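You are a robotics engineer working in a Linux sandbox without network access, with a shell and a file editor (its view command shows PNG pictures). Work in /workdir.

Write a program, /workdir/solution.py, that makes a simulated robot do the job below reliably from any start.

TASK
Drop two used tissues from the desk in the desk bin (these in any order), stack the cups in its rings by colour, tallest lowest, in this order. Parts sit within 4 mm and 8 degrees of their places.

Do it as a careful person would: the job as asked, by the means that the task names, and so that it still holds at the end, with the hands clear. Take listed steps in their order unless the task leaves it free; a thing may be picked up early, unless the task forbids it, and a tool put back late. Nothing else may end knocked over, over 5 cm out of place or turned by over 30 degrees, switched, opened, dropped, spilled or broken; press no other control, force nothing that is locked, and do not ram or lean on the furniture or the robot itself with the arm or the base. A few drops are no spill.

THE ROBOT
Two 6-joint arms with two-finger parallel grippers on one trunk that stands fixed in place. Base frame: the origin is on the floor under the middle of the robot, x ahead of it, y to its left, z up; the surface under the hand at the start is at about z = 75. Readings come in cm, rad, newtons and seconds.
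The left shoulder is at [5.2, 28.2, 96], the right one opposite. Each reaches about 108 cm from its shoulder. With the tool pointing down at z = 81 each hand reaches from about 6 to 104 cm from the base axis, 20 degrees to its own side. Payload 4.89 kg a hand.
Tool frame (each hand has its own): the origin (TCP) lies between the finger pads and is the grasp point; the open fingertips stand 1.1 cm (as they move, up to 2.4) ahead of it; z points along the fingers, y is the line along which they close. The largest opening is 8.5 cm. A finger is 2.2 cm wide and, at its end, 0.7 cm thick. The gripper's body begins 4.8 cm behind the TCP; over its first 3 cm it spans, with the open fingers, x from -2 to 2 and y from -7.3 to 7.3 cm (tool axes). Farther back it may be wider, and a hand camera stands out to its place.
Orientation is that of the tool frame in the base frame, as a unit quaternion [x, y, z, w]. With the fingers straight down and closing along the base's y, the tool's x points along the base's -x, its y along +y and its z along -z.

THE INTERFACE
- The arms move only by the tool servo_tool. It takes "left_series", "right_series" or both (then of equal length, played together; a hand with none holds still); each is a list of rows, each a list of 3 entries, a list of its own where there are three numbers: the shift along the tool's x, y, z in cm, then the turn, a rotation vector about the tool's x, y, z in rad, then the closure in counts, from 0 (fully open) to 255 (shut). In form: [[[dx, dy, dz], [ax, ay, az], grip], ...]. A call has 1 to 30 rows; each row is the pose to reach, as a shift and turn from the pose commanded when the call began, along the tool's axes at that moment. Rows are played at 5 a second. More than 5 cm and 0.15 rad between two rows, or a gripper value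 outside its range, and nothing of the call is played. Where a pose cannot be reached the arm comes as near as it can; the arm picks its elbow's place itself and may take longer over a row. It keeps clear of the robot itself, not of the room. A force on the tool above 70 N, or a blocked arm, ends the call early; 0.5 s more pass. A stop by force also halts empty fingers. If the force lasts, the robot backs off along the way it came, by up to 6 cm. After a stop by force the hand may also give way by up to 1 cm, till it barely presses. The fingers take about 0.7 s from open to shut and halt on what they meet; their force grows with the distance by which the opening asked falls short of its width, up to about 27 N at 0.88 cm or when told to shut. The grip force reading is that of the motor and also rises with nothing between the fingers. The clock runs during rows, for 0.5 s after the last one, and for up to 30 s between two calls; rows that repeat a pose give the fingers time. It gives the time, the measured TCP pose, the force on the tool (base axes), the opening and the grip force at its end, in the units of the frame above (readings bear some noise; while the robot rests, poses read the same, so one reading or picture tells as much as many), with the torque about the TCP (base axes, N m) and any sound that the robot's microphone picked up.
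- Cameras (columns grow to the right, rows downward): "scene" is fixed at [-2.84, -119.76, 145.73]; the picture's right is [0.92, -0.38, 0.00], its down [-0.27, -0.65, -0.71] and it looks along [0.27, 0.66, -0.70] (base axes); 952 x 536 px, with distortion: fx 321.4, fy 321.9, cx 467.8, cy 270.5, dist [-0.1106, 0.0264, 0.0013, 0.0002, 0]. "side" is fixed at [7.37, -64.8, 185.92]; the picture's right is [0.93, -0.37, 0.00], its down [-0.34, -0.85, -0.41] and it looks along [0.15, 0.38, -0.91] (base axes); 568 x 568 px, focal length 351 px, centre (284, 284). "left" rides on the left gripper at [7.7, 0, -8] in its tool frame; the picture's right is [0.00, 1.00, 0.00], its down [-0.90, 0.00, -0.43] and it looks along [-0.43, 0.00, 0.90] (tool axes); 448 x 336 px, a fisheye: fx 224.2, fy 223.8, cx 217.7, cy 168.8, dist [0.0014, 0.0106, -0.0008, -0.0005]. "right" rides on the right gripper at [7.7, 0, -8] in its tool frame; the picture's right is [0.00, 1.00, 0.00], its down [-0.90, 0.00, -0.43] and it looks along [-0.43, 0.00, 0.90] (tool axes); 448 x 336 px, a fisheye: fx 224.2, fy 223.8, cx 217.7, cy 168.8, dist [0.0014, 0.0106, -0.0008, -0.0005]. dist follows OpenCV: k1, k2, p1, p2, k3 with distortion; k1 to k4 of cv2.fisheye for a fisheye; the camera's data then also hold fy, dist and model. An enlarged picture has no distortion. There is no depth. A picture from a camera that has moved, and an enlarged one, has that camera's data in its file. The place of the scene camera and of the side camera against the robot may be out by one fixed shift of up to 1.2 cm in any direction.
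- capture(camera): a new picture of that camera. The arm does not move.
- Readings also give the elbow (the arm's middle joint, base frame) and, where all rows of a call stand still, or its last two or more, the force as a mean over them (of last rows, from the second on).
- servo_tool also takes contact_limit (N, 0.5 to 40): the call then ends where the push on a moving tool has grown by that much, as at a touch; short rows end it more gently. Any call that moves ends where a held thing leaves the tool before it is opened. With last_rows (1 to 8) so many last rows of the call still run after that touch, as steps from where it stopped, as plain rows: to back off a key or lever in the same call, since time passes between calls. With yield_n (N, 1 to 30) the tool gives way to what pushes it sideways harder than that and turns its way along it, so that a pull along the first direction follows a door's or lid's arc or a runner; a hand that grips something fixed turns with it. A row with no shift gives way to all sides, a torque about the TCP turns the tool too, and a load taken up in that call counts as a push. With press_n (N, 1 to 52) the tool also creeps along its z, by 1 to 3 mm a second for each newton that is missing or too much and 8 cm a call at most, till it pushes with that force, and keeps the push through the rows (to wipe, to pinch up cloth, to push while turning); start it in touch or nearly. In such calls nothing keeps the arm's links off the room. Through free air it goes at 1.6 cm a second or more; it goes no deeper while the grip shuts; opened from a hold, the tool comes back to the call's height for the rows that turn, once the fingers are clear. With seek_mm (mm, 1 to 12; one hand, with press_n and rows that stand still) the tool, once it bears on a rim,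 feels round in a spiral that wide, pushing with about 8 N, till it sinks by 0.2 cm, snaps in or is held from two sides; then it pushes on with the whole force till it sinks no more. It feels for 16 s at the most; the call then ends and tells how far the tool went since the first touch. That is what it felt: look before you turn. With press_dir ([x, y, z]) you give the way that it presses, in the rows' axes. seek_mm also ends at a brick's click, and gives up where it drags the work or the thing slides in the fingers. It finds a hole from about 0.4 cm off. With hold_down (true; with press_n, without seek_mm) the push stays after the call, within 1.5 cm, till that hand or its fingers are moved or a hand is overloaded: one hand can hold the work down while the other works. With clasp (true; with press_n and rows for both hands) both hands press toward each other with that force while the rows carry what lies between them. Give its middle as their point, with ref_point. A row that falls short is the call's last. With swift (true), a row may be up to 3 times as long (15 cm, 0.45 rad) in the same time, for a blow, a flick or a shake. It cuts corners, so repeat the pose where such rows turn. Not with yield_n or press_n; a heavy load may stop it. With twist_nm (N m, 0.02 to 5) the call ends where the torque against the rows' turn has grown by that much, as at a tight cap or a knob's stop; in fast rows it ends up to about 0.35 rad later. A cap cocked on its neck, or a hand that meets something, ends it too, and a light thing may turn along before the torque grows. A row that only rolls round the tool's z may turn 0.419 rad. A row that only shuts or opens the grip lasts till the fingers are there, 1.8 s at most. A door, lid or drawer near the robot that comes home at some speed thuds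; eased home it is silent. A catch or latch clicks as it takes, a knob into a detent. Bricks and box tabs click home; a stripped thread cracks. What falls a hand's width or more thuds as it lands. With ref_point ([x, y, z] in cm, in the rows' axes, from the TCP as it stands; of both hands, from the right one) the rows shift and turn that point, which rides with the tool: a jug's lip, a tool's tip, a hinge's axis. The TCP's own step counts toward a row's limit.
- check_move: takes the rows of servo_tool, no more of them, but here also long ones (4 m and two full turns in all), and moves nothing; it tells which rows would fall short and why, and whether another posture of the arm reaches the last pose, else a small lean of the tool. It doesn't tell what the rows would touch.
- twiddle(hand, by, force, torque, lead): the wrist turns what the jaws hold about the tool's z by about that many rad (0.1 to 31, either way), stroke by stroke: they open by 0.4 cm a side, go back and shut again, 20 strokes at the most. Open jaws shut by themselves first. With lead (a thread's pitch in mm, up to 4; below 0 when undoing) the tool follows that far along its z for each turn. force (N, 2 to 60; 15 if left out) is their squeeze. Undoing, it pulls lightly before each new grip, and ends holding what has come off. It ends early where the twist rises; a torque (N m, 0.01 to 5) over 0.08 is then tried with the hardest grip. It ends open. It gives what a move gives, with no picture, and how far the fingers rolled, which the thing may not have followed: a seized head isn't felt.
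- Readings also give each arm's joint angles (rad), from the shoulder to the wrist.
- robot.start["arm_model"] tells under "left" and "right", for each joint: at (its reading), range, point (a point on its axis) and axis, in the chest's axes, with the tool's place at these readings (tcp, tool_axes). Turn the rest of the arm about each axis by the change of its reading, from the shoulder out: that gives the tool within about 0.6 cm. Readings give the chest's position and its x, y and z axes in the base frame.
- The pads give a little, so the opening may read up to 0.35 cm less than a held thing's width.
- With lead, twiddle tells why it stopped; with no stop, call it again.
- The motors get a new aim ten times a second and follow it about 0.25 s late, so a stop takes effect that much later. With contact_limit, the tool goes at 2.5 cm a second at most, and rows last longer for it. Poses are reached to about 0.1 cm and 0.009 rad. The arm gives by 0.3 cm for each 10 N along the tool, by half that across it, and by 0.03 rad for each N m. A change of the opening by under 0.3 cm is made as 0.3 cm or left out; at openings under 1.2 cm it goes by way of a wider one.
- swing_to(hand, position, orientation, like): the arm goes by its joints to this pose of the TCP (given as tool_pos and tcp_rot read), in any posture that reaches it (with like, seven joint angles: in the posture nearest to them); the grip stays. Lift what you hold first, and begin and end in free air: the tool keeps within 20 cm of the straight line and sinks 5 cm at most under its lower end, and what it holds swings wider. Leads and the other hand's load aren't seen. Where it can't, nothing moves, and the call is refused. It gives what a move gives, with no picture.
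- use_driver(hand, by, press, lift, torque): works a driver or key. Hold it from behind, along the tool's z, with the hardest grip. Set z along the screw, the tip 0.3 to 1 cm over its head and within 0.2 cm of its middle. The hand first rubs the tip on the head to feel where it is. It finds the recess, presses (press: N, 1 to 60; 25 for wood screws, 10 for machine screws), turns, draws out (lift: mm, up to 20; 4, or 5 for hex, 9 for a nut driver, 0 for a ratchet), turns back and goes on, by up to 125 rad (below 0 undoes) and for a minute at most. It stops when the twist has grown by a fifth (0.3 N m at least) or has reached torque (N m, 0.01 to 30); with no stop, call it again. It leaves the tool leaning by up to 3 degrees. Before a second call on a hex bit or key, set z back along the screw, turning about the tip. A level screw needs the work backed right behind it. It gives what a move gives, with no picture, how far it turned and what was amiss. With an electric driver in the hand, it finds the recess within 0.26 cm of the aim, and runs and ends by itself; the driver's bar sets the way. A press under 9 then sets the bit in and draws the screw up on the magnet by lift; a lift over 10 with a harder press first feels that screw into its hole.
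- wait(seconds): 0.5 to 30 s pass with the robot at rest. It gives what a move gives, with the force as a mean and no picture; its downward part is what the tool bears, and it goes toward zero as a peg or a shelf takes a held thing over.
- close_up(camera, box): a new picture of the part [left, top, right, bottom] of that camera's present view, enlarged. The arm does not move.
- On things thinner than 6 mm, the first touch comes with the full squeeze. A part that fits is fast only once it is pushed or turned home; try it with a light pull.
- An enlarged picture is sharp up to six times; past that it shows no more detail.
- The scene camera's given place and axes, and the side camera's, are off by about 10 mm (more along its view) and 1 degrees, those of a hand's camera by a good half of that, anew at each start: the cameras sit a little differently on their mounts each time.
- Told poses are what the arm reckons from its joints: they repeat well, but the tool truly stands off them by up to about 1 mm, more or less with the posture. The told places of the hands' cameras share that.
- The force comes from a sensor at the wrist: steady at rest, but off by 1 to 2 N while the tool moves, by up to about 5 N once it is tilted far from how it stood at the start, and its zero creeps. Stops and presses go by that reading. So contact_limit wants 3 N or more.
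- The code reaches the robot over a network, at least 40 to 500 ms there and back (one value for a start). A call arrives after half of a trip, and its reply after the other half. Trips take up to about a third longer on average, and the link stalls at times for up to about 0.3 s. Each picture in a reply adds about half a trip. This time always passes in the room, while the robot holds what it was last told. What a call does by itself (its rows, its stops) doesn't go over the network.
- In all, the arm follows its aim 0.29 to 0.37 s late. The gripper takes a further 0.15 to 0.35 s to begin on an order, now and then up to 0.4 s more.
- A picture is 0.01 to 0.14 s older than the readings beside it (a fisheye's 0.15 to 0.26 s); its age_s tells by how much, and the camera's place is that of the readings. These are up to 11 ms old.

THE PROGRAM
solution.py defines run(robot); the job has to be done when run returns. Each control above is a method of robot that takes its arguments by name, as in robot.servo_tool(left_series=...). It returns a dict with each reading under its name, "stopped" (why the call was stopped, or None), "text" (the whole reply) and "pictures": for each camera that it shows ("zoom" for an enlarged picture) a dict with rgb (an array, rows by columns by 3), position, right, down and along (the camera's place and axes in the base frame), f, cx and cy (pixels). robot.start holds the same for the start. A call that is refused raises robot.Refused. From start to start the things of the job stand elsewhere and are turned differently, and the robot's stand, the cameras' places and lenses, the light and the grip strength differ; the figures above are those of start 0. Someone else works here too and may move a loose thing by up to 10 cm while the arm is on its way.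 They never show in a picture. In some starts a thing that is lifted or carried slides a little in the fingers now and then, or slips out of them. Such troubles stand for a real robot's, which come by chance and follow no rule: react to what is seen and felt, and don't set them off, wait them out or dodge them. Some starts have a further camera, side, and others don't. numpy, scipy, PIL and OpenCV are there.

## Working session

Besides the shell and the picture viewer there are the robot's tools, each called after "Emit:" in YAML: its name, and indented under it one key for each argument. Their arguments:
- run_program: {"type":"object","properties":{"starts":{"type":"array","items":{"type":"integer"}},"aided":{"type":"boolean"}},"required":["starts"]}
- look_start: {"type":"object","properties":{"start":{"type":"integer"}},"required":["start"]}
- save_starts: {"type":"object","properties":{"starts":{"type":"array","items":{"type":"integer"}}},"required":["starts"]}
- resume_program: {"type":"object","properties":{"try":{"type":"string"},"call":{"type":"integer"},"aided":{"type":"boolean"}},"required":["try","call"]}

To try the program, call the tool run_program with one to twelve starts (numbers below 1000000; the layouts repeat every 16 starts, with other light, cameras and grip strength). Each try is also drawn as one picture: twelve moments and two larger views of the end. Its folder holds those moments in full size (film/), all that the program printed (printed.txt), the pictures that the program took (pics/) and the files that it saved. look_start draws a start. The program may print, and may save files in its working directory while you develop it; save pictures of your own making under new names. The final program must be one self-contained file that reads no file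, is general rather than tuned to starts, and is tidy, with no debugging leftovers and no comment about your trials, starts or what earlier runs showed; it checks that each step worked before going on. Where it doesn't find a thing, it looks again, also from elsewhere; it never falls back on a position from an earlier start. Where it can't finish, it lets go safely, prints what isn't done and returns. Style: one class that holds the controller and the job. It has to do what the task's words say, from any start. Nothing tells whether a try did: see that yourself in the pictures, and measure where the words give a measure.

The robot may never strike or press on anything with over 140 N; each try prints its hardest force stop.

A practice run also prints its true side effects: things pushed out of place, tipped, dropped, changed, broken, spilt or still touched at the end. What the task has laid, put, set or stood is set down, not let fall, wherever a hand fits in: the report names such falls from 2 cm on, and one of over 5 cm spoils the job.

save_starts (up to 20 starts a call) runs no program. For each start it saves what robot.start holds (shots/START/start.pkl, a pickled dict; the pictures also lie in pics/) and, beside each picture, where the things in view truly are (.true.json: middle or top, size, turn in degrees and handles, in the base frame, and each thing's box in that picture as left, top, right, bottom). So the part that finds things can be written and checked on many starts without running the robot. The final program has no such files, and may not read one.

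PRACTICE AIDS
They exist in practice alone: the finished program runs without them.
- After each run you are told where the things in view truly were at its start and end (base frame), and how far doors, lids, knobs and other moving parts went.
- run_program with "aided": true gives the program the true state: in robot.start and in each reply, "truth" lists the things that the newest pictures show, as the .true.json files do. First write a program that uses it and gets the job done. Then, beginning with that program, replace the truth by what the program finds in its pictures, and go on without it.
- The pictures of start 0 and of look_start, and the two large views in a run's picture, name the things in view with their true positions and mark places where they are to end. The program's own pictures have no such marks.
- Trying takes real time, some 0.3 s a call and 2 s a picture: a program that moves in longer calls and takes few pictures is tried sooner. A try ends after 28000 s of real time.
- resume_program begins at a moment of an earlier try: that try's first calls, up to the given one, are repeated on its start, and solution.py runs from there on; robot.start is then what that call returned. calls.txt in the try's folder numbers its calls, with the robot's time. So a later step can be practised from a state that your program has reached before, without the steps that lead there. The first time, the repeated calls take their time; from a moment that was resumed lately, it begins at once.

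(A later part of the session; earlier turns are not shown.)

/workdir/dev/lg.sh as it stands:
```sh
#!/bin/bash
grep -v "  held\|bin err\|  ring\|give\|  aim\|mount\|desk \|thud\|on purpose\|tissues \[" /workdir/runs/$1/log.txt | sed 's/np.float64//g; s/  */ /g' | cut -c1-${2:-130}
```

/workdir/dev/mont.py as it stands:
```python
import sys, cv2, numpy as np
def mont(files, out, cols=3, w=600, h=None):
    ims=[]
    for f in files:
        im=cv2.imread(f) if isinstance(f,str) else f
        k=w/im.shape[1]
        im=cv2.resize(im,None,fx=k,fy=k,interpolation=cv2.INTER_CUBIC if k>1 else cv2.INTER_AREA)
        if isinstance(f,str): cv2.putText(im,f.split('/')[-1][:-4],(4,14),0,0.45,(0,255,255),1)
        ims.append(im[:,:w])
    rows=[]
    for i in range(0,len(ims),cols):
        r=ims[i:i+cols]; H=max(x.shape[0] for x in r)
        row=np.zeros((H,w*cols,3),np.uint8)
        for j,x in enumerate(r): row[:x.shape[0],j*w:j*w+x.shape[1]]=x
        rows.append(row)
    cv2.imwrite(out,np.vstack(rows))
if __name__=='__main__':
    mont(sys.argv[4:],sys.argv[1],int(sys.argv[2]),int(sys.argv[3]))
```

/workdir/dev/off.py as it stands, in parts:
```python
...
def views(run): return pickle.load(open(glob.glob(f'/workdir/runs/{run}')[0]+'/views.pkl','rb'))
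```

Emit:
run_program:
  starts: [20,25,26,27,28,29,30,31]
  aided: true

```text
start 20: the program ran to its end; ended at 404 s after 229 calls; force stops 0; side effects: none; picture: runs/015_start20/film.png
truly, at the start (base frame, cm): used tissue middle [44.0, 44.4, 76.1], its own corners [[38.3, 48.0, 79.3], [38.0, 37.5, 75.2], [51.3, 38.8, 78.4], [51.3, 52.1, 75.0]], 75% lying open; desk bin middle [52.7, 1.0, 79.6], turned -22.0 degrees; used tissue middle [42.9, 26.3, 76.1], its own corners [[34.7, 34.1, 75.0], [38.8, 24.2, 77.0], [49.5, 19.6, 78.5], [47.5, 29.7, 78.3]], 69% lying open; tall used paper cup middle [57.1, -20.6, 80.8], turned 174.0 degrees; short used paper cup middle [41.5, -33.4, 79.8], turned 150.0 degrees; used coffee cup middle [43.9, -21.2, 78.0], turned -69.0 degrees; used coffee cup middle [54.9, -36.7, 78.0], turned -93.0 degrees; used coffee cup middle [44.8, -45.3, 78.0], turned -70.0 degrees; bottle cap middle [80.5, -33.7, 94.0], turned -90.0 degrees; drinking bottle middle [80.5, -33.5, 84.5], turned -90.0 degrees; large notebook middle [67.5, 22.1, 75.2], turned -118.0 degrees; large notebook cover middle [68.7, 22.3, 75.5], turned to -0.0 degrees (shut 0.0, open 175.0); charging plug middle [61.5, -41.9, 75.4], turned 90.0 degrees
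truly, at the end (base frame, cm): used tissue middle [47.9, -0.5, 77.6], its own corners [[39.3, 5.3, 76.2], [44.4, -5.1, 78.6], [51.4, -2.0, 76.6], [53.7, 1.1, 79.1]], 39% lying open; desk bin middle [52.7, 1.0, 79.6], turned -22.0 degrees; used tissue middle [47.8, 3.8, 78.7], its own corners [[42.2, 3.5, 81.5], [47.0, -2.6, 80.0], [56.0, 3.3, 81.4], [49.1, 11.3, 76.2]], 45% lying open; tall used paper cup middle [64.8, 1.5, 81.6], turned 124.0 degrees; short used paper cup middle [64.8, 1.5, 85.2], turned 146.0 degrees; used coffee cup middle [61.1, -7.5, 78.8], turned -53.0 degrees; used coffee cup middle [61.1, -7.5, 81.1], turned -74.0 degrees; used coffee cup middle [61.1, -7.5, 83.4], turned -51.0 degrees; bottle cap middle [80.5, -33.7, 94.0], turned -90.0 degrees; click pad middle [76.8, 2.3, 76.6], slid to -0.0 (shut 0.0, open 0.1); space key middle [81.9, 2.5, 76.6], slid to -0.0 (shut 0.0, open 0.1); second shift key middle [83.9, -9.0, 76.6], slid to -0.0 (shut 0.0, open 0.1); enter key middle [85.6, -9.4, 76.6], slid to -0.0 (shut 0.0, open 0.1); laptop middle [83.3, 1.8, 75.9], turned -89.0 degrees; laptop lid middle [99.2, 2.0, 86.5], turned to 115.5 degrees (shut 0.0, open 115.0); drinking bottle middle [80.5, -33.5, 84.5], turned -90.0 degrees
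truly, parts that move: large notebook cover turns from 0 (shut) to 175 (open) degrees: -0 at the start, -0 to -0 on the way, -0 at the end; click pad slides from 0 (shut) to 1 (open) mm: -0 at the start, -0 to -0 on the way, -0 at the end; earbud case lid turns from 0 (shut) to 105 (open) degrees: -0 at the start, -0 to -0 on the way, -0 at the end; small notebook cover turns from 0 (shut) to 175 (open) degrees: -0 at the start, -0 to -0 on the way, -0 at the end; ctrl key slides from 0 (shut) to 1 (open) mm: -0 at the start, -0 to -0 on the way, -0 at the end; fn key slides from 0 (shut) to 1 (open) mm: -0 at the start, -0 to -0 on the way, -0 at the end; space key slides from 0 (shut) to 1 (open) mm: -0 at the start, -0 to -0 on the way, -0 at the end; shift key slides from 0 (shut) to 1 (open) mm: -0 at the start, -0 to -0 on the way, -0 at the end
Done.

start 25: the program ran to its end; ended at 378 s after 226 calls; force stops 0; side effects: none; picture: runs/015_start25/film.png
truly, at the start (base frame, cm): used tissue middle [37.9, 31.3, 76.1], its own corners [[29.7, 39.1, 75.0], [33.8, 29.2, 77.0], [44.5, 24.6, 78.5], [42.5, 34.7, 78.3]], 69% lying open; desk bin middle [44.5, 5.2, 79.8], turned 23.0 degrees; used tissue middle [39.0, 49.4, 76.1], its own corners [[33.3, 53.0, 79.3], [33.0, 42.5, 75.2], [46.3, 43.8, 78.4], [46.3, 57.1, 75.0]], 75% lying open; tall used paper cup middle [46.6, -16.7, 80.8], turned 10.0 degrees; short used paper cup middle [30.9, -30.9, 79.8], turned 77.0 degrees; used coffee cup middle [36.6, -15.5, 78.0], turned -106.0 degrees; used coffee cup middle [47.7, -26.7, 78.0], turned -106.0 degrees; used coffee cup middle [40.3, -41.1, 78.0], turned -87.0 degrees; bottle cap middle [75.5, -28.7, 94.0], turned -90.0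 degrees; drinking bottle middle [75.5, -28.5, 84.5], turned -90.0 degrees; forward arrow key middle [77.1, -7.0, 76.6], slid to -0.0 (shut 0.0, open 0.1); down arrow key middle [77.1, -5.1, 76.6], slid to -0.0 (shut 0.0, open 0.1); up arrow key middle [77.1, -3.3, 76.6], slid to -0.0 (shut 0.0, open 0.1); back arrow key middle [77.0, -1.3, 76.6], slid to -0.0 (shut 0.0, open 0.1); second shift key middle [78.9, -4.0, 76.6], slid to -0.0 (shut 0.0, open 0.1); second alt key middle [77.0, 0.7, 76.6], slid to -0.0 (shut 0.0, open 0.1)
truly, at the end (base frame, cm): used tissue middle [39.1, 2.4, 77.4], its own corners [[29.8, 7.2, 76.3], [35.0, 1.1, 76.8], [42.9, -3.4, 78.1], [44.5, 4.4, 78.0]], 46% lying open; desk bin middle [44.5, 5.2, 79.8], turned 23.0 degrees; used tissue middle [40.3, 5.9, 78.4], its own corners [[33.8, 4.8, 79.0], [36.7, -0.4, 78.5], [46.9, 6.1, 81.8], [44.6, 12.8, 76.4]], 43% lying open; tall used paper cup middle [52.7, 13.9, 81.8], turned 12.0 degrees; short used paper cup middle [52.6, 13.9, 85.5], turned 79.0 degrees; used coffee cup middle [56.6, 4.9, 79.0], turned -77.0 degrees; used coffee cup middle [56.6, 4.9, 81.3], turned -122.0 degrees; used coffee cup middle [56.6, 4.9, 83.7], turned -102.0 degrees; bottle cap middle [75.5, -28.7, 94.0], turned -90.0 degrees; click pad middle [71.8, 7.3, 76.6], slid to -0.0 (shut 0.0, open 0.1); space key middle [76.9, 7.5, 76.6], slid to -0.0 (shut 0.0, open 0.1); laptop lid middle [94.2, 7.0, 86.5], turned to 115.5 degrees (shut 0.0, open 115.0); second shift key middle [78.9, -4.0, 76.6], slid to -0.0 (shut 0.0, open 0.1); laptop middle [78.3, 6.8, 75.9], turned -89.0 degrees; enter key middle [80.6, -4.4, 76.6], slid to -0.0 (shut 0.0, open 0.1); lock key middle [76.8, 16.2, 76.6], slid to -0.0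 (shut 0.0, open 0.1)
truly, parts that move: forward arrow key slides from 0 (shut) to 1 (open) mm: -0 at the start, -0 to -0 on the way, -0 at the end; down arrow key slides from 0 (shut) to 1 (open) mm: -0 at the start, -0 to -0 on the way, -0 at the end; up arrow key slides from 0 (shut) to 1 (open) mm: -0 at the start, -0 to -0 on the way, -0 at the end; back arrow key slides from 0 (shut) to 1 (open) mm: -0 at the start, -0 to -0 on the way, -0 at the end; second shift key slides from 0 (shut) to 1 (open) mm: -0 at the start, -0 to -0 on the way, -0 at the end; second alt key slides from 0 (shut) to 1 (open) mm: -0 at the start, -0 to -0 on the way, -0 at the end; large notebook cover turns from 0 (shut) to 175 (open) degrees: -0 at the start, -0 to -0 on the way, -0 at the end; earbud case lid turns from 0 (shut) to 105 (open) degrees: -0 at the start, -0 to -0 on the way, -0 at the end
Done.

start 26: the program ran to its end; ended at 444 s after 257 calls; force stops 0; side effects: none; picture: runs/015_start26/film.png
truly, at the start (base frame, cm): used tissue middle [39.0, 49.4, 76.1], its own corners [[33.3, 53.0, 79.3], [32.9, 42.5, 75.2], [46.3, 43.8, 78.4], [46.3, 57.1, 75.0]], 75% lying open; desk bin middle [43.4, 5.1, 79.8], turned -174.0 degrees; used tissue middle [37.9, 31.3, 76.1], its own corners [[29.7, 39.1, 75.0], [33.8, 29.2, 77.0], [44.5, 24.6, 78.5], [42.5, 34.7, 78.3]], 69% lying open; tall used paper cup middle [51.4, -16.6, 80.8], turned 45.0 degrees; short used paper cup middle [33.0, -28.5, 79.8], turned 92.0 degrees; used coffee cup middle [38.1, -12.7, 78.0], turned -87.0 degrees; used coffee cup middle [52.1, -29.7, 78.0], turned -87.0 degrees; used coffee cup middle [44.1, -39.8, 78.0], turned -60.0 degrees; wipes lid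 middle [77.2, 52.0, 82.5], turned to 170.0 degrees (shut 0.0, open 150.0); bottle cap middle [75.5, -28.7, 94.0], turned -90.0 degrees; wet wipe middle [77.8, 46.1, 80.4], its own corners [[71.5, 41.7, 80.3], [70.7, 48.7, 80.7], [84.2, 50.1, 80.7], [84.9, 43.1, 80.3]], 36% lying open; wet wipes pack middle [77.8, 46.2, 78.5], turned -84.0 degrees; large notebook cover middle [62.5, 25.4, 75.5], turned to -0.0 degrees (shut 0.0, open 175.0); small notebook cover middle [76.3, 43.3, 75.4], turned to -0.0 degrees (shut 0.0, open 175.0); small notebook middle [76.3, 43.3, 75.2], turned 39.0 degrees; earbud case lid middle [76.4, 28.0, 77.1], turned to -0.0 degrees (shut 0.0, open 105.0)
truly, at the end (base frame, cm): used tissue middle [47.2, 3.4, 78.2], its own corners [[40.1, 10.2, 76.4], [42.7, -0.9, 79.1], [50.2, 0.1, 76.6], [52.6, 4.5, 79.6]], 37% lying open; desk bin middle [43.4, 5.1, 79.8], turned -174.0 degrees; used tissue middle [48.0, 7.2, 79.3], its own corners [[42.6, 6.1, 81.6], [45.0, 0.5, 80.7], [55.3, 8.5, 81.9], [51.8, 13.8, 76.5]], 41% lying open; tall used paper cup middle [33.0, -1.1, 81.6], turned 42.0 degrees; short used paper cup middle [33.0, -1.2, 85.2], turned 87.0 degrees; used coffee cup middle [32.0, 9.0, 79.0], turned -135.0 degrees; used coffee cup middle [32.0, 8.9, 81.5], turned -119.0 degrees; used coffee cup middle [32.0, 8.9, 83.9], turned -88.0 degrees
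truly, parts that move: wipes lid turns from 0 (shut) to 150 (open) degrees: 170 at the start, 170 to 170 on the way, 170 at the end; large notebook cover turns from 0 (shut) to 175 (open) degrees: -0 at the start, -0 to -0 on the way, -0 at the end; small notebook cover turns from 0 (shut) to 175 (open) degrees: -0 at the start, -0 to -0 on the way, -0 at the end; earbud case lid turns from 0 (shut) to 105 (open) degrees: -0 at the start, -0 to -0 on the way, -0 at the end; ctrl key slides from 0 (shut) to 1 (open) mm: -0 at the start, -0 to -0 on the way, -0 at the end; click pad slides from 0 (shut) to 1 (open) mm: -0 at the start, -0 to -0 on the way, -0 at the end; space key slides from 0 (shut) to 1 (open) mm: -0 at the start, -0 to -0 on the way, -0 at the end; fn key slides from 0 (shut) to 1 (open) mm: -0 at the start, -0 to -0 on the way, -0 at the end
Done.

start 27: the program ran to its end; ended at 412 s after 252 calls; force stops 0; side effects: none; picture: runs/015_start27/film.png
truly, at the start (base frame, cm): used tissue middle [49.0, 39.4, 76.1], its own corners [[43.3, 43.0, 79.3], [43.0, 32.5, 75.2], [56.3, 33.8, 78.4], [56.3, 47.1, 75.0]], 75% lying open; desk bin middle [48.5, 0.3, 79.6], turned -92.0 degrees; used tissue middle [47.6, 22.3, 76.7], its own corners [[39.4, 29.7, 75.0], [43.0, 20.9, 77.2], [53.2, 15.5, 78.1], [51.9, 25.0, 78.3]], 61% lying open; tall used paper cup middle [62.6, -23.8, 80.8], turned -161.0 degrees; short used paper cup middle [42.2, -40.4, 79.8], turned -174.0 degrees; used coffee cup middle [45.3, -29.0, 78.0], turned -112.0 degrees; used coffee cup middle [57.2, -37.5, 78.0], turned -107.0 degrees; used coffee cup middle [53.9, -52.6, 78.0], turned -108.0 degrees; bottle cap middle [85.5, -38.7, 94.0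], turned -90.0 degrees; charging plug middle [66.5, -46.9, 75.4], turned 90.0 degrees; large notebook middle [72.5, 17.1, 75.2], turned -118.0 degrees; large notebook cover middle [73.7, 17.3, 75.5], turned to -0.0 degrees (shut 0.0, open 175.0); drinking bottle middle [85.5, -38.5, 84.5], turned -90.0 degrees
truly, at the end (base frame, cm): used tissue middle [48.4, 2.8, 77.3], its own corners [[38.7, -0.8, 77.0], [47.7, 1.7, 77.7], [58.0, 5.0, 79.3], [48.8, 4.6, 77.0]], 45% lying open; desk bin middle [48.5, 0.3, 79.6], turned -92.0 degrees; used tissue middle [49.0, 39.4, 76.1], its own corners [[43.3, 43.0, 79.3], [43.0, 32.5, 75.2], [56.3, 33.8, 78.4], [56.3, 47.1, 75.0]], 75% lying open; tall used paper cup middle [52.9, -10.9, 81.6], turned -103.0 degrees; short used paper cup middle [52.9, -10.9, 85.3], turned -171.0 degrees; used coffee cup middle [43.0, -10.3, 78.8], turned -172.0 degrees; used coffee cup middle [43.0, -10.3, 81.1], turned -60.0 degrees; used coffee cup middle [43.0, -10.3, 83.3], turned -60.0 degrees
truly, parts that move: large notebook cover turns from 0 (shut) to 175 (open) degrees: -0 at the start, -0 to -0 on the way, -0 at the end; earbud case lid turns from 0 (shut) to 105 (open) degrees: -0 at the start, -0 to -0 on the way, -0 at the end; small notebook cover turns from 0 (shut) to 175 (open) degrees: -0 at the start, -0 to -0 on the way, -0 at the end; ctrl key slides from 0 (shut) to 1 (open) mm: -0 at the start, -0 to -0 on the way, -0 at the end; click pad slides from 0 (shut) to 1 (open) mm: -0 at the start, -0 to -0 on the way, -0 at the end; space key slides from 0 (shut) to 1 (open) mm: -0 at the start, -0 to -0 on the way, -0 at the end; shift key slides from 0 (shut) to 1 (open) mm: -0 at the start, -0 to -0 on the way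, -0 at the end; second shift key slides from 0 (shut) to 1 (open) mm: -0 at the start, -0 to -0 on the way, -0 at the end
Not done: the tissues are not both in the bin.

start 28: the program ran to its end; ended at 653 s after 417 calls; force stops 0; side effects: none; picture: runs/015_start28/film.png
truly, at the start (base frame, cm): used tissue middle [39.0, 49.4, 76.1], its own corners [[33.3, 53.0, 79.3], [33.0, 42.5, 75.2], [46.3, 43.8, 78.4], [46.3, 57.1, 75.0]], 75% lying open; desk bin middle [37.4, 4.2, 79.6], turned 101.0 degrees; used tissue middle [37.9, 31.3, 76.1], its own corners [[29.7, 39.1, 75.0], [33.8, 29.2, 77.0], [44.5, 24.6, 78.5], [42.5, 34.7, 78.3]], 69% lying open; tall used paper cup middle [47.8, -19.1, 80.8], turned -100.0 degrees; short used paper cup middle [30.8, -27.6, 79.8], turned -108.0 degrees; used coffee cup middle [36.3, -18.0, 78.0], turned -89.0 degrees; used coffee cup middle [52.0, -29.4, 78.0], turned -67.0 degrees; used coffee cup middle [43.2, -37.9, 78.0], turned -90.0 degrees; bottle cap middle [75.5, -28.7, 94.0], turned -90.0 degrees; drinking bottle middle [75.5, -28.5, 84.5], turned -90.0 degrees; large notebook middle [62.5, 27.1, 75.2], turned -118.0 degrees; large notebook cover middle [63.7, 27.3, 75.5], turned to -0.0 degrees (shut 0.0, open 175.0); charging plug middle [56.5, -36.9, 75.4], turned 90.0 degrees; wipes lid middle [77.2, 52.0, 82.5], turned to 170.0 degrees (shut 0.0, open 150.0); wet wipe middle [77.8, 46.1, 80.4], its own corners [[71.5, 41.7, 80.3], [70.8, 48.7, 80.7], [84.2, 50.1, 80.7], [84.9, 43.1, 80.3]], 36% lying open; sticky note middle [65.0, -59.0, 106.0], turned 180.0 degrees
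truly, at the end (base frame, cm): used tissue middle [37.5, -1.8, 77.3], its own corners [[29.4, 4.5, 76.2], [33.0, -3.1, 76.5], [40.5, -7.8, 78.5], [43.2, 2.4, 79.4]], 49% lying open; desk bin middle [37.4, 4.2, 79.6], turned 101.0 degrees; used tissue middle [38.3, 1.6, 78.6], its own corners [[34.0, -0.3, 79.5], [36.2, -4.2, 79.0], [44.5, -1.1, 81.1], [44.1, 8.4, 78.2]], 44% lying open; tall used paper cup middle [30.3, 14.2, 81.6], turned -149.0 degrees; short used paper cup middle [30.3, 14.2, 85.1], turned -104.0 degrees; used coffee cup middle [40.3, 16.0, 78.8], turned -94.0 degrees; used coffee cup middle [47.6, -14.2, 77.6], turned -16.0 degrees; used coffee cup middle [43.2, -37.9, 78.0], turned -90.0 degrees; bottle cap middle [75.5, -28.7, 94.0], turned -90.0 degrees; drinking bottle middle [75.5, -28.5, 84.5], turned -90.0 degrees
truly, parts that move: large notebook cover turns from 0 (shut) to 175 (open) degrees: -0 at the start, -0 to -0 on the way, -0 at the end; wipes lid turns from 0 (shut) to 150 (open) degrees: 170 at the start, 170 to 170 on the way, 170 at the end; earbud case lid turns from 0 (shut) to 105 (open) degrees: -0 at the start, -0 to -0 on the way, -0 at the end; ctrl key slides from 0 (shut) to 1 (open) mm: -0 at the start, -0 to -0 on the way, -0 at the end; small notebook cover turns from 0 (shut) to 175 (open) degrees: -0 at the start, -0 to -0 on the way, -0 at the end; click pad slides from 0 (shut) to 1 (open) mm: -0 at the start, -0 to -0 on the way, -0 at the end; back arrow key slides from 0 (shut) to 1 (open) mm: -0 at the start, -0 to -0 on the way, -0 at the end; space key slides from 0 (shut) to 1 (open) mm: -0 at the start, -0 to -0 on the way, -0 at the end
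Not done: the brown ring holds 1 of its 3 cups.

start 29: the program ran to its end; ended at 467 s after 259 calls; force stops 0; side effects: none; picture: runs/015_start29/film.png
truly, at the start (base frame, cm): used tissue middle [37.9, 36.3, 76.1], its own corners [[29.7, 44.1, 75.0], [33.8, 34.2, 77.0], [44.5, 29.6, 78.5], [42.5, 39.7, 78.3]], 69% lying open; desk bin middle [48.7, 12.9, 79.9], turned 13.0 degrees; used tissue middle [39.0, 54.4, 76.1], its own corners [[33.3, 58.0, 79.3], [32.9, 47.5, 75.2], [46.3, 48.8, 78.4], [46.3, 62.1, 75.0]], 75% lying open; tall used paper cup middle [47.5, -8.0, 80.8], turned 76.0 degrees; short used paper cup middle [36.2, -23.7, 79.8], turned 169.0 degrees; used coffee cup middle [35.6, -8.6, 78.0], turned -85.0 degrees; used coffee cup middle [51.7, -23.7, 78.0], turned -67.0 degrees; used coffee cup middle [40.9, -34.5, 78.0], turned -79.0 degrees; large notebook cover middle [63.0, 31.7, 75.7], turned to 1.1 degrees (shut 0.0, open 175.0); large notebook middle [61.8, 31.5, 75.3], turned -115.0 degrees; earbud case lid middle [76.4, 33.0, 77.1], turned to -0.0 degrees (shut 0.0, open 105.0); bottle cap middle [75.5, -23.7, 94.0], turned -90.0 degrees; earbud case middle [76.5, 33.0, 75.7], turned -78.0 degrees; ctrl key middle [76.8, 25.2, 76.6], slid to -0.0 (shut 0.0, open 0.1); fn key middle [76.8, 23.1, 76.6], slid to -0.0 (shut 0.0, open 0.1); wet wipe middle [77.8, 51.1, 80.4], its own corners [[71.5, 46.7, 80.3], [70.7, 53.7, 80.7], [84.2, 55.1, 80.7], [84.9, 48.1, 80.3]], 36% lying open
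truly, at the end (base frame, cm): used tissue middle [43.6, 9.7, 77.4], its own corners [[34.6, 14.7, 76.2], [39.4, 9.5, 76.9], [47.1, 3.7, 78.5], [49.0, 11.2, 77.9]], 43% lying open; desk bin middle [48.7, 12.9, 79.9], turned 13.0 degrees; used tissue middle [44.0, 13.8, 78.5], its own corners [[37.7, 13.8, 80.1], [40.1, 7.7, 79.2], [49.5, 13.3, 82.0], [49.1, 19.9, 76.5]], 42% lying open; tall used paper cup middle [58.2, 20.1, 81.9], turned 67.0 degrees; short used paper cup middle [58.1, 20.1, 86.1], turned 171.0 degrees; used coffee cup middle [60.7, 10.6, 79.2], turned -116.0 degrees; used coffee cup middle [60.7, 10.6, 81.6], turned -96.0 degrees; used coffee cup middle [60.7, 10.5, 84.0], turned -98.0 degrees; bottle cap middle [75.5, -23.7, 94.0], turned -90.0 degrees; laptop lid middle [94.2, 12.0, 86.5], turned to 115.5 degrees (shut 0.0, open 115.0); click pad middle [71.8, 12.4, 76.6], slid to -0.0 (shut 0.0, open 0.1); second alt key middle [77.0, 5.7, 76.6], slid to -0.0 (shut 0.0, open 0.1); back arrow key middle [77.0, 3.7, 76.6], slid to -0.0 (shut 0.0, open 0.1); space key middle [76.9, 12.5, 76.6], slid to -0.0 (shut 0.0, open 0.1); comma key middle [78.8, 8.0, 76.6], slid to -0.0 (shut 0.0, open 0.1); up arrow key middle [77.1, 1.8, 76.6], slid to -0.0 (shut 0.0, open 0.1)
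truly, parts that move: large notebook cover turns from 0 (shut) to 175 (open) degrees: 1.1 at the start, 1 to 1.1 on the way, 1.1 at the end; earbud case lid turns from 0 (shut) to 105 (open) degrees: -0 at the start, -0 to -0 on the way, -0 at the end; ctrl key slides from 0 (shut) to 1 (open) mm: -0 at the start, -0 to -0 on the way, -0 at the end; fn key slides from 0 (shut) to 1 (open) mm: -0 at the start, -0 to -0 on the way, -0 at the end; lock key slides from 0 (shut) to 1 (open) mm: -0 at the start, -0 to -0 on the way, -0 at the end; click pad slides from 0 (shut) to 1 (open) mm: -0 at the start, -0 to -0 on the way, -0 at the end; small notebook cover turns from 0 (shut) to 175 (open) degrees: -0 at the start, -0 to -0 on the way, -0 at the end; space key slides from 0 (shut) to 1 (open) mm: -0 at the start, -0 to -0 on the way, -0 at the end
Done.

start 30: the program ran to its end; ended at 462 s after 242 calls; force stops 0; side effects: none; picture: runs/015_start30/film.png
truly, at the start (base frame, cm): used tissue middle [38.1, 32.2, 77.1], its own corners [[29.5, 39.0, 75.0], [34.5, 30.9, 77.7], [44.6, 25.1, 79.4], [43.2, 36.0, 79.2]], 61% lying open; desk bin middle [38.9, 12.7, 79.6], turned 77.0 degrees; used tissue middle [39.0, 49.4, 76.1], its own corners [[33.3, 53.0, 79.3], [32.9, 42.5, 75.2], [46.3, 43.8, 78.4], [46.3, 57.1, 75.0]], 75% lying open; tall used paper cup middle [50.4, -16.8, 80.8], turned 104.0 degrees; short used paper cup middle [39.0, -27.6, 79.8], turned 59.0 degrees; used coffee cup middle [40.0, -16.7, 78.0], turned -57.0 degrees; used coffee cup middle [50.2, -28.1, 78.0], turned -106.0 degrees; used coffee cup middle [44.5, -39.5, 78.0], turned -85.0 degrees; bottle cap middle [75.5, -28.7, 94.0], turned -90.0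 degrees; large notebook middle [62.4, 27.2, 75.2], turned -118.0 degrees; large notebook cover middle [63.7, 27.3, 75.5], turned to -0.0 degrees (shut 0.0, open 175.0); wipes lid middle [77.2, 52.0, 82.5], turned to 170.0 degrees (shut 0.0, open 150.0); wet wipe middle [77.8, 46.1, 80.4], its own corners [[71.5, 41.7, 80.3], [70.7, 48.7, 80.7], [84.2, 50.1, 80.7], [84.9, 43.1, 80.3]], 36% lying open; drinking bottle middle [75.5, -28.5, 84.5], turned -90.0 degrees; wet wipes pack middle [77.8, 46.2, 78.5], turned -84.0 degrees; small notebook cover middle [76.3, 43.3, 75.4], turned to -0.0 degrees (shut 0.0, open 175.0)
truly, at the end (base frame, cm): used tissue middle [39.1, 6.4, 77.8], its own corners [[40.1, 14.8, 76.2], [37.7, 7.8, 77.2], [34.5, 0.1, 79.6], [42.7, 2.4, 79.6]], 41% lying open; desk bin middle [38.9, 12.7, 79.6], turned 77.0 degrees; used tissue middle [38.6, 11.0, 78.5], its own corners [[33.6, 12.2, 80.4], [33.9, 5.7, 80.6], [43.7, 11.1, 82.1], [44.0, 16.4, 76.2]], 39% lying open; tall used paper cup middle [36.5, 24.5, 81.6], turned 151.0 degrees; short used paper cup middle [36.5, 24.5, 85.4], turned 60.0 degrees; used coffee cup middle [46.4, 22.2, 78.8], turned -129.0 degrees; used coffee cup middle [46.4, 22.2, 81.1], turned -62.0 degrees; used coffee cup middle [46.4, 22.2, 83.6], turned -47.0 degrees; large notebook middle [62.4, 27.2, 75.2], turned -118.0 degrees; large notebook cover middle [63.7, 27.3, 75.5], turned to -0.0 degrees (shut 0.0, open 175.0); earbud case lid middle [76.4, 28.0, 77.1], turned to -0.0 degrees (shut 0.0, open 105.0); ctrl key middle [76.8, 20.2, 76.6], slid to -0.0 (shut 0.0, open 0.1); fn key middle [76.8, 18.1, 76.6], slid to -0.0 (shut 0.0, open 0.1); lock key middle [76.8, 16.2, 76.6], slid to -0.0 (shut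 0.0, open 0.1); shift key middle [78.6, 19.2, 76.6], slid to -0.0 (shut 0.0, open 0.1); alt key middle [76.8, 14.3, 76.6], slid to -0.0 (shut 0.0, open 0.1)
truly, parts that move: large notebook cover turns from 0 (shut) to 175 (open) degrees: -0 at the start, -0 to -0 on the way, -0 at the end; wipes lid turns from 0 (shut) to 150 (open) degrees: 170 at the start, 170 to 170 on the way, 170 at the end; small notebook cover turns from 0 (shut) to 175 (open) degrees: -0 at the start, -0 to -0 on the way, -0 at the end; earbud case lid turns from 0 (shut) to 105 (open) degrees: -0 at the start, -0 to -0 on the way, -0 at the end; ctrl key slides from 0 (shut) to 1 (open) mm: -0 at the start, -0 to -0 on the way, -0 at the end; fn key slides from 0 (shut) to 1 (open) mm: -0 at the start, -0 to -0 on the way, -0 at the end; click pad slides from 0 (shut) to 1 (open) mm: -0 at the start, -0 to -0 on the way, -0 at the end; space key slides from 0 (shut) to 1 (open) mm: -0 at the start, -0 to -0 on the way, -0 at the end
Done.

start 31: the program ran to its end; ended at 365 s after 210 calls; force stops 0; side effects: none; picture: runs/015_start31/film.png
truly, at the start (base frame, cm): used tissue middle [37.9, 36.3, 76.1], its own corners [[29.7, 44.1, 75.0], [33.8, 34.2, 77.0], [44.5, 29.6, 78.5], [42.5, 39.7, 78.3]], 69% lying open; desk bin middle [36.6, 12.4, 79.6], turned -99.0 degrees; used tissue middle [39.0, 54.4, 76.1], its own corners [[33.3, 58.0, 79.3], [33.0, 47.5, 75.2], [46.3, 48.8, 78.4], [46.3, 62.1, 75.0]], 75% lying open; tall used paper cup middle [51.9, -10.3, 80.8], turned -2.0 degrees; short used paper cup middle [32.5, -23.1, 79.8], turned 142.0 degrees; used coffee cup middle [37.0, -9.6, 78.0], turned -98.0 degrees; used coffee cup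 middle [52.8, -21.6, 78.0], turned -69.0 degrees; used coffee cup middle [44.4, -34.6, 78.0], turned -84.0 degrees; wipes lid middle [77.2, 57.0, 82.5], turned to 170.0 degrees (shut 0.0, open 150.0); bottle cap middle [75.5, -23.7, 94.0], turned -90.0 degrees; large notebook middle [62.5, 32.1, 75.2], turned -118.0 degrees; wet wipe middle [77.8, 51.1, 80.4], its own corners [[71.5, 46.7, 80.3], [70.8, 53.7, 80.7], [84.2, 55.1, 80.7], [84.9, 48.1, 80.3]], 36% lying open; large notebook cover middle [63.7, 32.3, 75.5], turned to -0.0 degrees (shut 0.0, open 175.0); wet wipes pack middle [77.8, 51.1, 78.5], turned -84.0 degrees; small notebook cover middle [76.3, 48.3, 75.4], turned to -0.0 degrees (shut 0.0, open 175.0); small notebook middle [76.3, 48.3, 75.2], turned 39.0 degrees
truly, at the end (base frame, cm): used tissue middle [36.2, 15.4, 77.2], its own corners [[27.0, 13.6, 79.5], [35.3, 12.6, 77.3], [45.4, 17.0, 79.8], [37.0, 19.0, 76.9]], 52% lying open; desk bin middle [36.6, 12.4, 79.6], turned -99.0 degrees; used tissue middle [37.0, 18.8, 78.4], its own corners [[31.1, 17.6, 79.5], [33.7, 13.4, 80.5], [43.2, 16.3, 81.7], [42.3, 25.8, 76.2]], 45% lying open; tall used paper cup middle [40.0, 0.6, 81.6], turned 27.0 degrees; short used paper cup middle [40.0, 0.6, 85.5], turned 142.0 degrees; used coffee cup middle [30.0, 2.4, 78.8], turned -70.0 degrees; used coffee cup middle [30.0, 2.4, 81.1], turned -25.0 degrees; used coffee cup middle [30.0, 2.4, 83.3], turned -47.0 degrees
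truly, parts that move: wipes lid turns from 0 (shut) to 150 (open) degrees: 170 at the start, 170 to 170 on the way, 170 at the end; large notebook cover turns from 0 (shut) to 175 (open) degrees: -0 at the start, -0 to -0 on the way, -0 at the end; small notebook cover turns from 0 (shut) to 175 (open) degrees: -0 at the start, -0 to -0 on the way, -0 at the end; earbud case lid turns from 0 (shut) to 105 (open) degrees: -0 at the start, -0 to -0 on the way, -0 at the end; ctrl key slides from 0 (shut) to 1 (open) mm: -0 at the start, -0 to -0 on the way, -0 at the end; click pad slides from 0 (shut) to 1 (open) mm: -0 at the start, -0 to -0 on the way, -0 at the end; alt key slides from 0 (shut) to 1 (open) mm: -0 at the start, -0 to -0 on the way, -0 at the end; lock key slides from 0 (shut) to 1 (open) mm: -0 at the start, -0 to -0 on the way, -0 at the end
Done.
```

```bash
cd /workdir; echo ---27; sed 's/np.float64//g; s/  */ /g' runs/015_start27/log.txt | cut -c1-170 | head -32; echo ---28; dev/lg.sh 015_start28 150 | sed -n 8,50p; for s in 20 25 26 29 30 31; do echo $s; grep -h "SETBACK\|thud" runs/015_start$s/log.txt | cut -c1-140; done
```

```text
---27
#3 t5 desk 34.03 51.52
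#5 t9 bin err [-0.22 -0.28] 0.0
#7 t13 tissues [[46.7, 22.8], [49.0, 39.0]] true [[49.0, 39.4, 76.1], [47.6, 22.3, 76.7]]
#9 t14 pose [46.7 22.8 77.6] [-57. 0. 0.] gap 2.59
#12 t20 tissues [[47.7, 22.0], [49.7, 38.0]] true [[49.0, 39.4, 76.1], [47.6, 22.3, 76.7]]
#28 t55 tissues [[48.9, 39.0]] true [[48.4, 2.8, 77.3], [49.0, 39.4, 76.1]]
#29 t57 SETBACK there is no room to take a tissue
#34 t64 bin err [-0.22 -0.28] 0.0
#36 t68 tissues [[49.1, 39.0]] true [[48.4, 2.8, 77.3], [49.0, 39.4, 76.1]]
#37 t69 SETBACK there is no room to take a tissue
#42 t77 bin err [-0.22 -0.28] 0.0
#44 t81 tissues [[48.7, 39.0]] true [[48.4, 2.8, 77.3], [49.0, 39.4, 76.1]]
#45 t82 SETBACK there is no room to take a tissue
#50 t89 bin err [-0.22 -0.28] 0.0
#52 t93 tissues [[49.2, 39.0]] true [[48.4, 2.8, 77.3], [49.0, 39.4, 76.1]]
#53 t94 SETBACK there is no room to take a tissue
#58 t102 bin err [-0.22 -0.28] 0.0
#60 t106 tissues [[49.0, 39.0]] true [[48.4, 2.8, 77.3], [49.0, 39.4, 76.1]]
#61 t107 SETBACK there is no room to take a tissue
#66 t114 bin err [-0.22 -0.28] 0.0
#68 t118 tissues [[49.0, 39.0]] true [[48.4, 2.8, 77.3], [49.0, 39.4, 76.1]]
#69 t119 SETBACK there is no room to take a tissue
#74 t126 bin err [-0.22 -0.28] 0.0
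#76 t130 tissues [[48.6, 38.9]] true [[48.4, 2.8, 77.3], [49.0, 39.4, 76.1]]
#77 t132 SETBACK there is no room to take a tissue
#82 t139 bin err [-0.22 -0.28] 0.0
#84 t143 tissues [[48.3, 38.8]] true [[48.4, 2.8, 77.3], [49.0, 39.4, 76.1]]
#85 t144 SETBACK there is no room to take a tissue
#90 t151 bin err [-0.22 -0.28] 0.0
#92 t155 tissues [[49.0, 39.1]] true [[48.4, 2.8, 77.3], [49.0, 39.4, 76.1]]
#93 t156 SETBACK there is no room to take a tissue
#97 t163 desk 34.48 -67.97
---28
 # 114 t 200.3 ['stopped in row 2 (right hand): the held thing left the tool; the commanded pose is now the']
#116 t200 pose [30.4 14.1 89.3] [ 1. -1. -1.] gap 2.92
#119 t209 SETBACK the short cup slipped out of the fingers
#132 t227 pose [ 31. -23.8 83.7] [10. 0. 0.] gap 1.93
#140 t239 TAKE short cup [ 30.94 -23.82 84.51]
#145 t245 pose [30.3 14.1 89.3] [ 7. -0. 0.] gap 3.0
#148 t253 SETBACK the short cup slipped out of the fingers
#161 t271 pose [ 30.8 -22.8 83.6] [6. 0. 0.] gap 1.63
#169 t282 TAKE short cup [ 30.78 -22.8 84.53]
#174 t288 pose [30.3 14. 89.2] [ 1. -0. -0.] gap 2.88
 # 176 t 296.5 ['stopped in row 6 (right hand): the held thing left the tool; the commanded pose is now the']
#178 t298 SETBACK the short cup slipped out of the fingers
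#191 t316 pose [ 36.3 -17.9 80.9] [-39. 0. 0.] gap 1.5
#199 t328 TAKE coffee cup [ 36.16 -17.86 80.94]
 # 202 t 333.4 ['stopped in row 2 (right hand): the held thing left the tool; the commanded pose is now the']
#204 t333 pose [40.2 16.1 81.9] [68. -0. 0.] gap 0.45
 # 205 t 335.3 ['stopped in row 4 (right hand): the held thing left the tool; the commanded pose is now the']
#207 t336 SETBACK the coffee cup slipped out of the fingers
#220 t355 pose [ 36.3 -17.9 81. ] [-45. 0. 0.] gap 1.93
#228 t368 TAKE coffee cup [ 36.22 -17.77 80.93]
#233 t373 pose [40.2 16. 81.9] [-46. 0. 1.] gap 0.19
#248 t401 pose [ 51.8 -29.3 81.3] [1. 0. 0.] gap 4.46
#256 t414 TAKE coffee cup [ 51.92 -29.32 80.91]
#261 t419 pose [40.3 16.1 84.1] [62. -0. 0.] gap 1.22
 # 262 t 422.2 ['stopped in row 11 (right hand): the held thing left the tool; the commanded pose is now th']
#264 t423 SETBACK the coffee cup slipped out of the fingers
#276 t442 spot coffee cup [([47.4, -14.2], 0.8)] [([47.6, -14.2, 77.6], 83)]
#280 t448 lying [ 47.64 -14.57 76.24] head 106 tilt 88 0.75 err [ 0.04 -0.37 -1.36] 83
#280 t448 STAND UP [ 55.5 -48.01]
#280 t448 TURN ROUND [ 55.5 -48.01]
#280 t448 SETBACK there is no room to take the fallen coffee cup
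#291 t464 spot coffee cup [([47.4, -14.3], 0.81)] [([47.6, -14.2, 77.6], 83)]
#295 t470 lying [ 47.55 -14.44 76.43] head 107 tilt 85 0.75 err [-0.05 -0.24 -1.17] 83
#295 t470 STAND UP [ 55. -47.51]
#295 t470 TURN ROUND [ 55. -47.51]
#295 t470 SETBACK there is no room to take the fallen coffee cup
#306 t487 spot coffee cup [([47.3, -14.3], 0.83)] [([47.6, -14.2, 77.6], 83)]
#310 t493 lying [ 47.56 -14.47 76.45] head 106 tilt 85 0.76 err [-0.04 -0.27 -1.15] 83
#310 t493 STAND UP [ 54.5 -48.01]
#310 t493 TURN ROUND [ 54.5 -48.01]
#310 t493 SETBACK there is no room to take the fallen coffee cup
#321 t509 spot coffee cup [([47.4, -14.3], 0.83)] [([47.6, -14.2, 77.6], 83)]
#325 t515 lying [ 47.61 -14.45 76.37] head 107 tilt 84 0.75 err [ 0.01 -0.25 -1.23] 83
20
#81 t156 SETBACK the tall cup is no longer where it was
25
#81 t146 SETBACK the tall cup is no longer where it was
26
#116 t213 SETBACK the short cup is no longer where it was
29
#127 t242 SETBACK the white ring is not where it was expected
#134 t253 SETBACK the white ring is not where it was expected
#141 t264 SETBACK the white ring is not where it was expected
#148 t275 SETBACK the white ring is not where it was expected
#155 t285 SETBACK the white ring is not where it was expected
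#162 t296 SETBACK the white ring is not where it was expected
#169 t307 SETBACK the white ring is not where it was expected
30
#149 t287 SETBACK the coffee cup slipped out of the fingers
31
```

```bash
cd /workdir; sed 's/np.float64//g; s/  */ /g' runs/015_start28/log.txt | cut -c1-150 | sed -n '/TAKE tall/,/#276/p'; echo; sed 's/np.float64//g; s/  */ /g' runs/015_start29/log.txt | cut -c1-150 | sed -n '/TAKE short/,/#185/p' | head -30
```

```text
#83 t151 TAKE tall cup [ 47.68 -19.09 86.41]
#87 t155 held [ 0.01 0.05 -0.63] [0. 0.1] z 85.8 open 6.7 2.9 err [-0.13 0.03 -0.01] tilt 0.1 0
#87 t155 give 0.4
#88 t155 pose [30.3 14.1 86.6] [-51. -0. 0.] gap 1.56
#91 t163 held [ 0.01 0.05 -0.64] [0.4 0. ] z 98.0 open 6.62 2.0 err [ 0.02 0.05 -0.02] tilt 0.9 0
#91 t163 aim [-0. -0.]
#95 t171 held [ 0.03 0.05 -0.66] [ 0.6 -0.1] z 86.7 open 6.62 1.5 err [-0. 0.1 0. ] tilt 0.5 1
#100 t179 ring white level 1 [-0.16 -0.03] 87.19
#103 t183 pose [ 30.8 -27.5 83.7] [-1. 0. 0.] gap 2.68
#111 t196 TAKE short cup [ 30.77 -27.55 84.5 ]
 # 114 t 200.3 ['stopped in row 2 (right hand): the held thing left the tool; the commanded pose is now the']
#115 t200 held [ 0.05 -0.03 -0.73] [-0.7 0.6] z 83.8 open 7.84 1.2 err [-0.12 0.02 0.07] tilt 0.5 0
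#115 t200 give 0.1
#116 t200 pose [30.4 14.1 89.3] [ 1. -1. -1.] gap 2.92
#119 t209 SETBACK the short cup slipped out of the fingers
#125 t218 bin err [ 0.05 -0.33] 1.0
#127 t221 ring white level 1 [0. 0.51] 87.19
#129 t223 ring brown level 0 [0.2 0.36] None
#129 t223 bin err [-0.12 0.05] -0.0
#132 t227 pose [ 31. -23.8 83.7] [10. 0. 0.] gap 1.93
#140 t239 TAKE short cup [ 30.94 -23.82 84.51]
#144 t245 held [ 0.08 0.03 -0.69] [0.1 0.3] z 83.8 open 7.07 3.9 err [-0.08 0.01 0.04] tilt 0.4 0
#144 t245 give 0.14
#145 t245 pose [30.3 14.1 89.3] [ 7. -0. 0.] gap 3.0
#148 t253 SETBACK the short cup slipped out of the fingers
#154 t262 bin err [0.27 0.12] -1.0
#156 t264 ring white level 1 [-0.71 -0.22] 87.18
#158 t266 ring brown level 0 [-0.58 -0.04] None
#158 t266 bin err [-0.14 0.04] -0.1
#161 t271 pose [ 30.8 -22.8 83.6] [6. 0. 0.] gap 1.63
#169 t282 TAKE short cup [ 30.78 -22.8 84.53]
#173 t288 held [ 0.05 0.04 -0.8 ] [-0.4 0.2] z 83.8 open 7.84 0.1 err [-0.09 0.01 0.1 ] tilt 0.4 0
#173 t288 give 0.1
#174 t288 pose [30.3 14. 89.2] [ 1. -0. -0.] gap 2.88
 # 176 t 296.5 ['stopped in row 6 (right hand): the held thing left the tool; the commanded pose is now the']
#178 t298 SETBACK the short cup slipped out of the fingers
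#184 t306 bin err [0.26 0.11] -1.0
#186 t309 ring white level 2 [-0.61 -0.1 ] 89.77
#188 t311 ring brown level 0 [-0.53 -0. ] None
#188 t311 bin err [-0.2 0.08] -0.6
#191 t316 pose [ 36.3 -17.9 80.9] [-39. 0. 0.] gap 1.5
#199 t328 TAKE coffee cup [ 36.16 -17.86 80.94]
 # 202 t 333.4 ['stopped in row 2 (right hand): the held thing left the tool; the commanded pose is now the']
#203 t333 held [ 0.1 -0.01 0.09] [0.3 0.1] z 81.0 open 5.85 4.1 err [-0.13 0.08 0.08] tilt 0.3 0
#203 t333 give 0.16
#204 t333 pose [40.2 16.1 81.9] [68. -0. 0.] gap 0.45
 # 205 t 335.3 ['stopped in row 4 (right hand): the held thing left the tool; the commanded pose is now the']
#207 t336 SETBACK the coffee cup slipped out of the fingers
#213 t346 bin err [ 0.28 -0.25] -1.0
#215 t349 ring white level 2 [-0.62 0.26] 89.79
#217 t351 ring brown level 0 [-0.61 0.37] None
#217 t351 bin err [-0.18 0.1 ] -0.4
#220 t355 pose [ 36.3 -17.9 81. ] [-45. 0. 0.] gap 1.93
#228 t368 TAKE coffee cup [ 36.22 -17.77 80.93]
#232 t373 held [0.06 0.02 0.12] [ 0.5 -0.1] z 81.1 open 5.55 1.7 err [-0.15 0.16 0.06] tilt 0.4 0
#232 t373 give 0.36
#233 t373 pose [40.2 16. 81.9] [-46. 0. 1.] gap 0.19
#236 t380 held [0.05 0.03 0.1 ] [ 0.7 -0. ] z 93.9 open 5.55 1.6 err [-0.12 0.09 0.01] tilt 0.4 0
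#236 t380 aim [ 0.03 -0.02]
#240 t389 held [0.03 0.04 0.1 ] [ 0.9 -0.3] z 81.9 open 5.55 1.8 err [-0.06 0.09 0.05] tilt 0.6 1
#245 t397 ring brown level 1 [0.08 0.03] 81.68
#248 t401 pose [ 51.8 -29.3 81.3] [1. 0. 0.] gap 4.46
#256 t414 TAKE coffee cup [ 51.92 -29.32 80.91]
#260 t419 held [0.1 0.05 0.07] [0.1 0.2] z 81.0 open 5.62 1.5 err [-0.1 0.01 0.05] tilt 0.5 0
#260 t419 give 0.28
#261 t419 pose [40.3 16.1 84.1] [62. -0. 0.] gap 1.22
 # 262 t 422.2 ['stopped in row 11 (right hand): the held thing left the tool; the commanded pose is now th']
#264 t423 SETBACK the coffee cup slipped out of the fingers
#270 t433 bin err [ 0.29 -0.21] 1.0
#272 t436 ring white level 2 [-0.14 0.52] 89.8
#274 t438 ring brown level 1 [0.03 0.28] 81.63
#274 t438 bin err [-0.16 0.11] -0.5
#276 t442 spot coffee cup [([47.4, -14.2], 0.8)] [([47.6, -14.2, 77.6], 83)]

#111 t211 TAKE short cup [ 36.38 -23.78 84.56]
#115 t216 held [-0.01 -0.04 -0.7 ] [ 0.2 -0.1] z 83.9 open 6.88 1.5 err [ 0.16 -0.1 0.08] tilt 0.2 0
#115 t216 give 0.22
#116 t216 pose [58.5 20.3 89.7] [1. 0. 0.] gap 3.44
#119 t226 held [ 0.01 -0.08 -0.55] [-5.9 1.5] z 99.9 open 6.84 0.3 err [ 0.18 -0.03 0.07] tilt 6.2 6
#119 t226 aim [-0.24 -0.18]
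#122 t234 held [ 0.09 -0.07 -0.88] [-6.5 3.1] z 89.9 open 6.91 3.1 err [-0.07 -0.12 0.27] tilt 1.7 1
#127 t242 SETBACK the white ring is not where it was expected
#132 t250 bin err [-0.11 -0.15] -1.0
#134 t253 SETBACK the white ring is not where it was expected
#139 t261 bin err [-0.11 -0.15] -1.0
#141 t264 SETBACK the white ring is not where it was expected
#146 t272 bin err [-0.11 -0.15] -1.0
#148 t275 SETBACK the white ring is not where it was expected
#153 t282 bin err [-0.11 -0.15] -1.0
#155 t285 SETBACK the white ring is not where it was expected
#160 t293 bin err [-0.11 -0.15] -1.0
#162 t296 SETBACK the white ring is not where it was expected
#167 t304 bin err [-0.11 -0.15] -1.0
#169 t307 SETBACK the white ring is not where it was expected
#174 t315 bin err [-0.11 -0.15] 1.0
#176 t318 ring white level 2 [ 0.19 -0.26] 90.51
#178 t320 ring brown level 0 [ 0.37 -0.11] None
#178 t320 bin err [ 0.25 -0.64] 2.2
#181 t325 pose [35.8 -8.7 81.1] [11. 0. 0.] gap 1.7
#189 t340 TAKE coffee cup [35.73 -8.69 80.97]
 # 192 t 344.6 ['stopped in row 2 (right hand): the held thing left the tool; the commanded pose is now the']
#193 t345 held [ 0.08 -0.01 0.09] [0.6 0.6] z 81.1 open 5.69 1.2 err [ 0.14 -0.03 0.11] tilt 0.8 0
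#193 t345 give 0.24
#194 t345 pose [60.9 10.5 81.9] [-16. -1. 1.] gap 0.39
```

```bash
cd /workdir; ls runs/015_start28 | head; sed -n '108,120p;166,178p' runs/015_start28/calls.txt | cut -c1-220; grep -h "  held" runs/015_start*/log.txt | awk '{for(i=1;i<=NF;i++) if($i=="open") print $(i+1)}' | sort -n | uniq -c | awk '{printf "%s:%s ",$2,$1}'
```

```text
calls.txt
film
film.png
log.txt
pics
printed.txt
solution.py
views.pkl
108 192.6 s servo_tool
109 192.6 s capture
110 195.6 s servo_tool
111 195.7 s capture
112 197.2 s servo_tool
113 198.8 s servo_tool
114 200.3 s servo_tool
115 200.4 s capture
116 201.4 s check_move
117 206.7 s servo_tool
118 208.8 s servo_tool
119 208.8 s capture
120 211.5 s servo_tool
166 279.7 s servo_tool
167 279.8 s capture
168 282.5 s servo_tool
169 282.6 s capture
170 284.2 s servo_tool
171 285.6 s servo_tool
172 287.6 s servo_tool
173 287.7 s capture
174 288.7 s check_move
175 295.0 s servo_tool
176 296.5 s servo_tool
177 297.6 s wait
178 297.7 s capture
5.47:3 5.51:2 5.52:8 5.53:5 5.55:11 5.56:2 5.57:1 5.59:2 5.6:4 5.61:7 5.62:2 5.63:9 5.64:5 5.66:1 5.68:2 5.69:1 5.72:1 5.73:1 5.83:1 5.85:1 6.62:2 6.7:1 6.76:1 6.77:1 6.79:4 6.8:3 6.81:5 6.84:5 6.85:2 6.88:16 6.89:5 6.91:2 6.93:2 7.07:1 7.84:2 
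```

```bash
cd /workdir/dev; cat > t1.py <<'E'
from off import *
import sys
run=sys.argv[1]; ns=[int(a) for a in sys.argv[2:]]
V={v['n']:v for v in views(run)}
out=[np.asarray(V[n]['pic']['rgb'])[...,::-1].copy() for n in ns]
for im,n in zip(out,ns): cv2.putText(im,str(n),(5,20),0,.7,(0,255,255),2)
while len(out)%3: out.append(out[0]*0)
cv2.imwrite('/workdir/v/a.png',np.vstack([np.hstack(out[i:i+3]) for i in range(0,len(out),3)]))
E
python3 t1.py 015_start28 111 115 144 173 203 232
```

```text
(no output)
```

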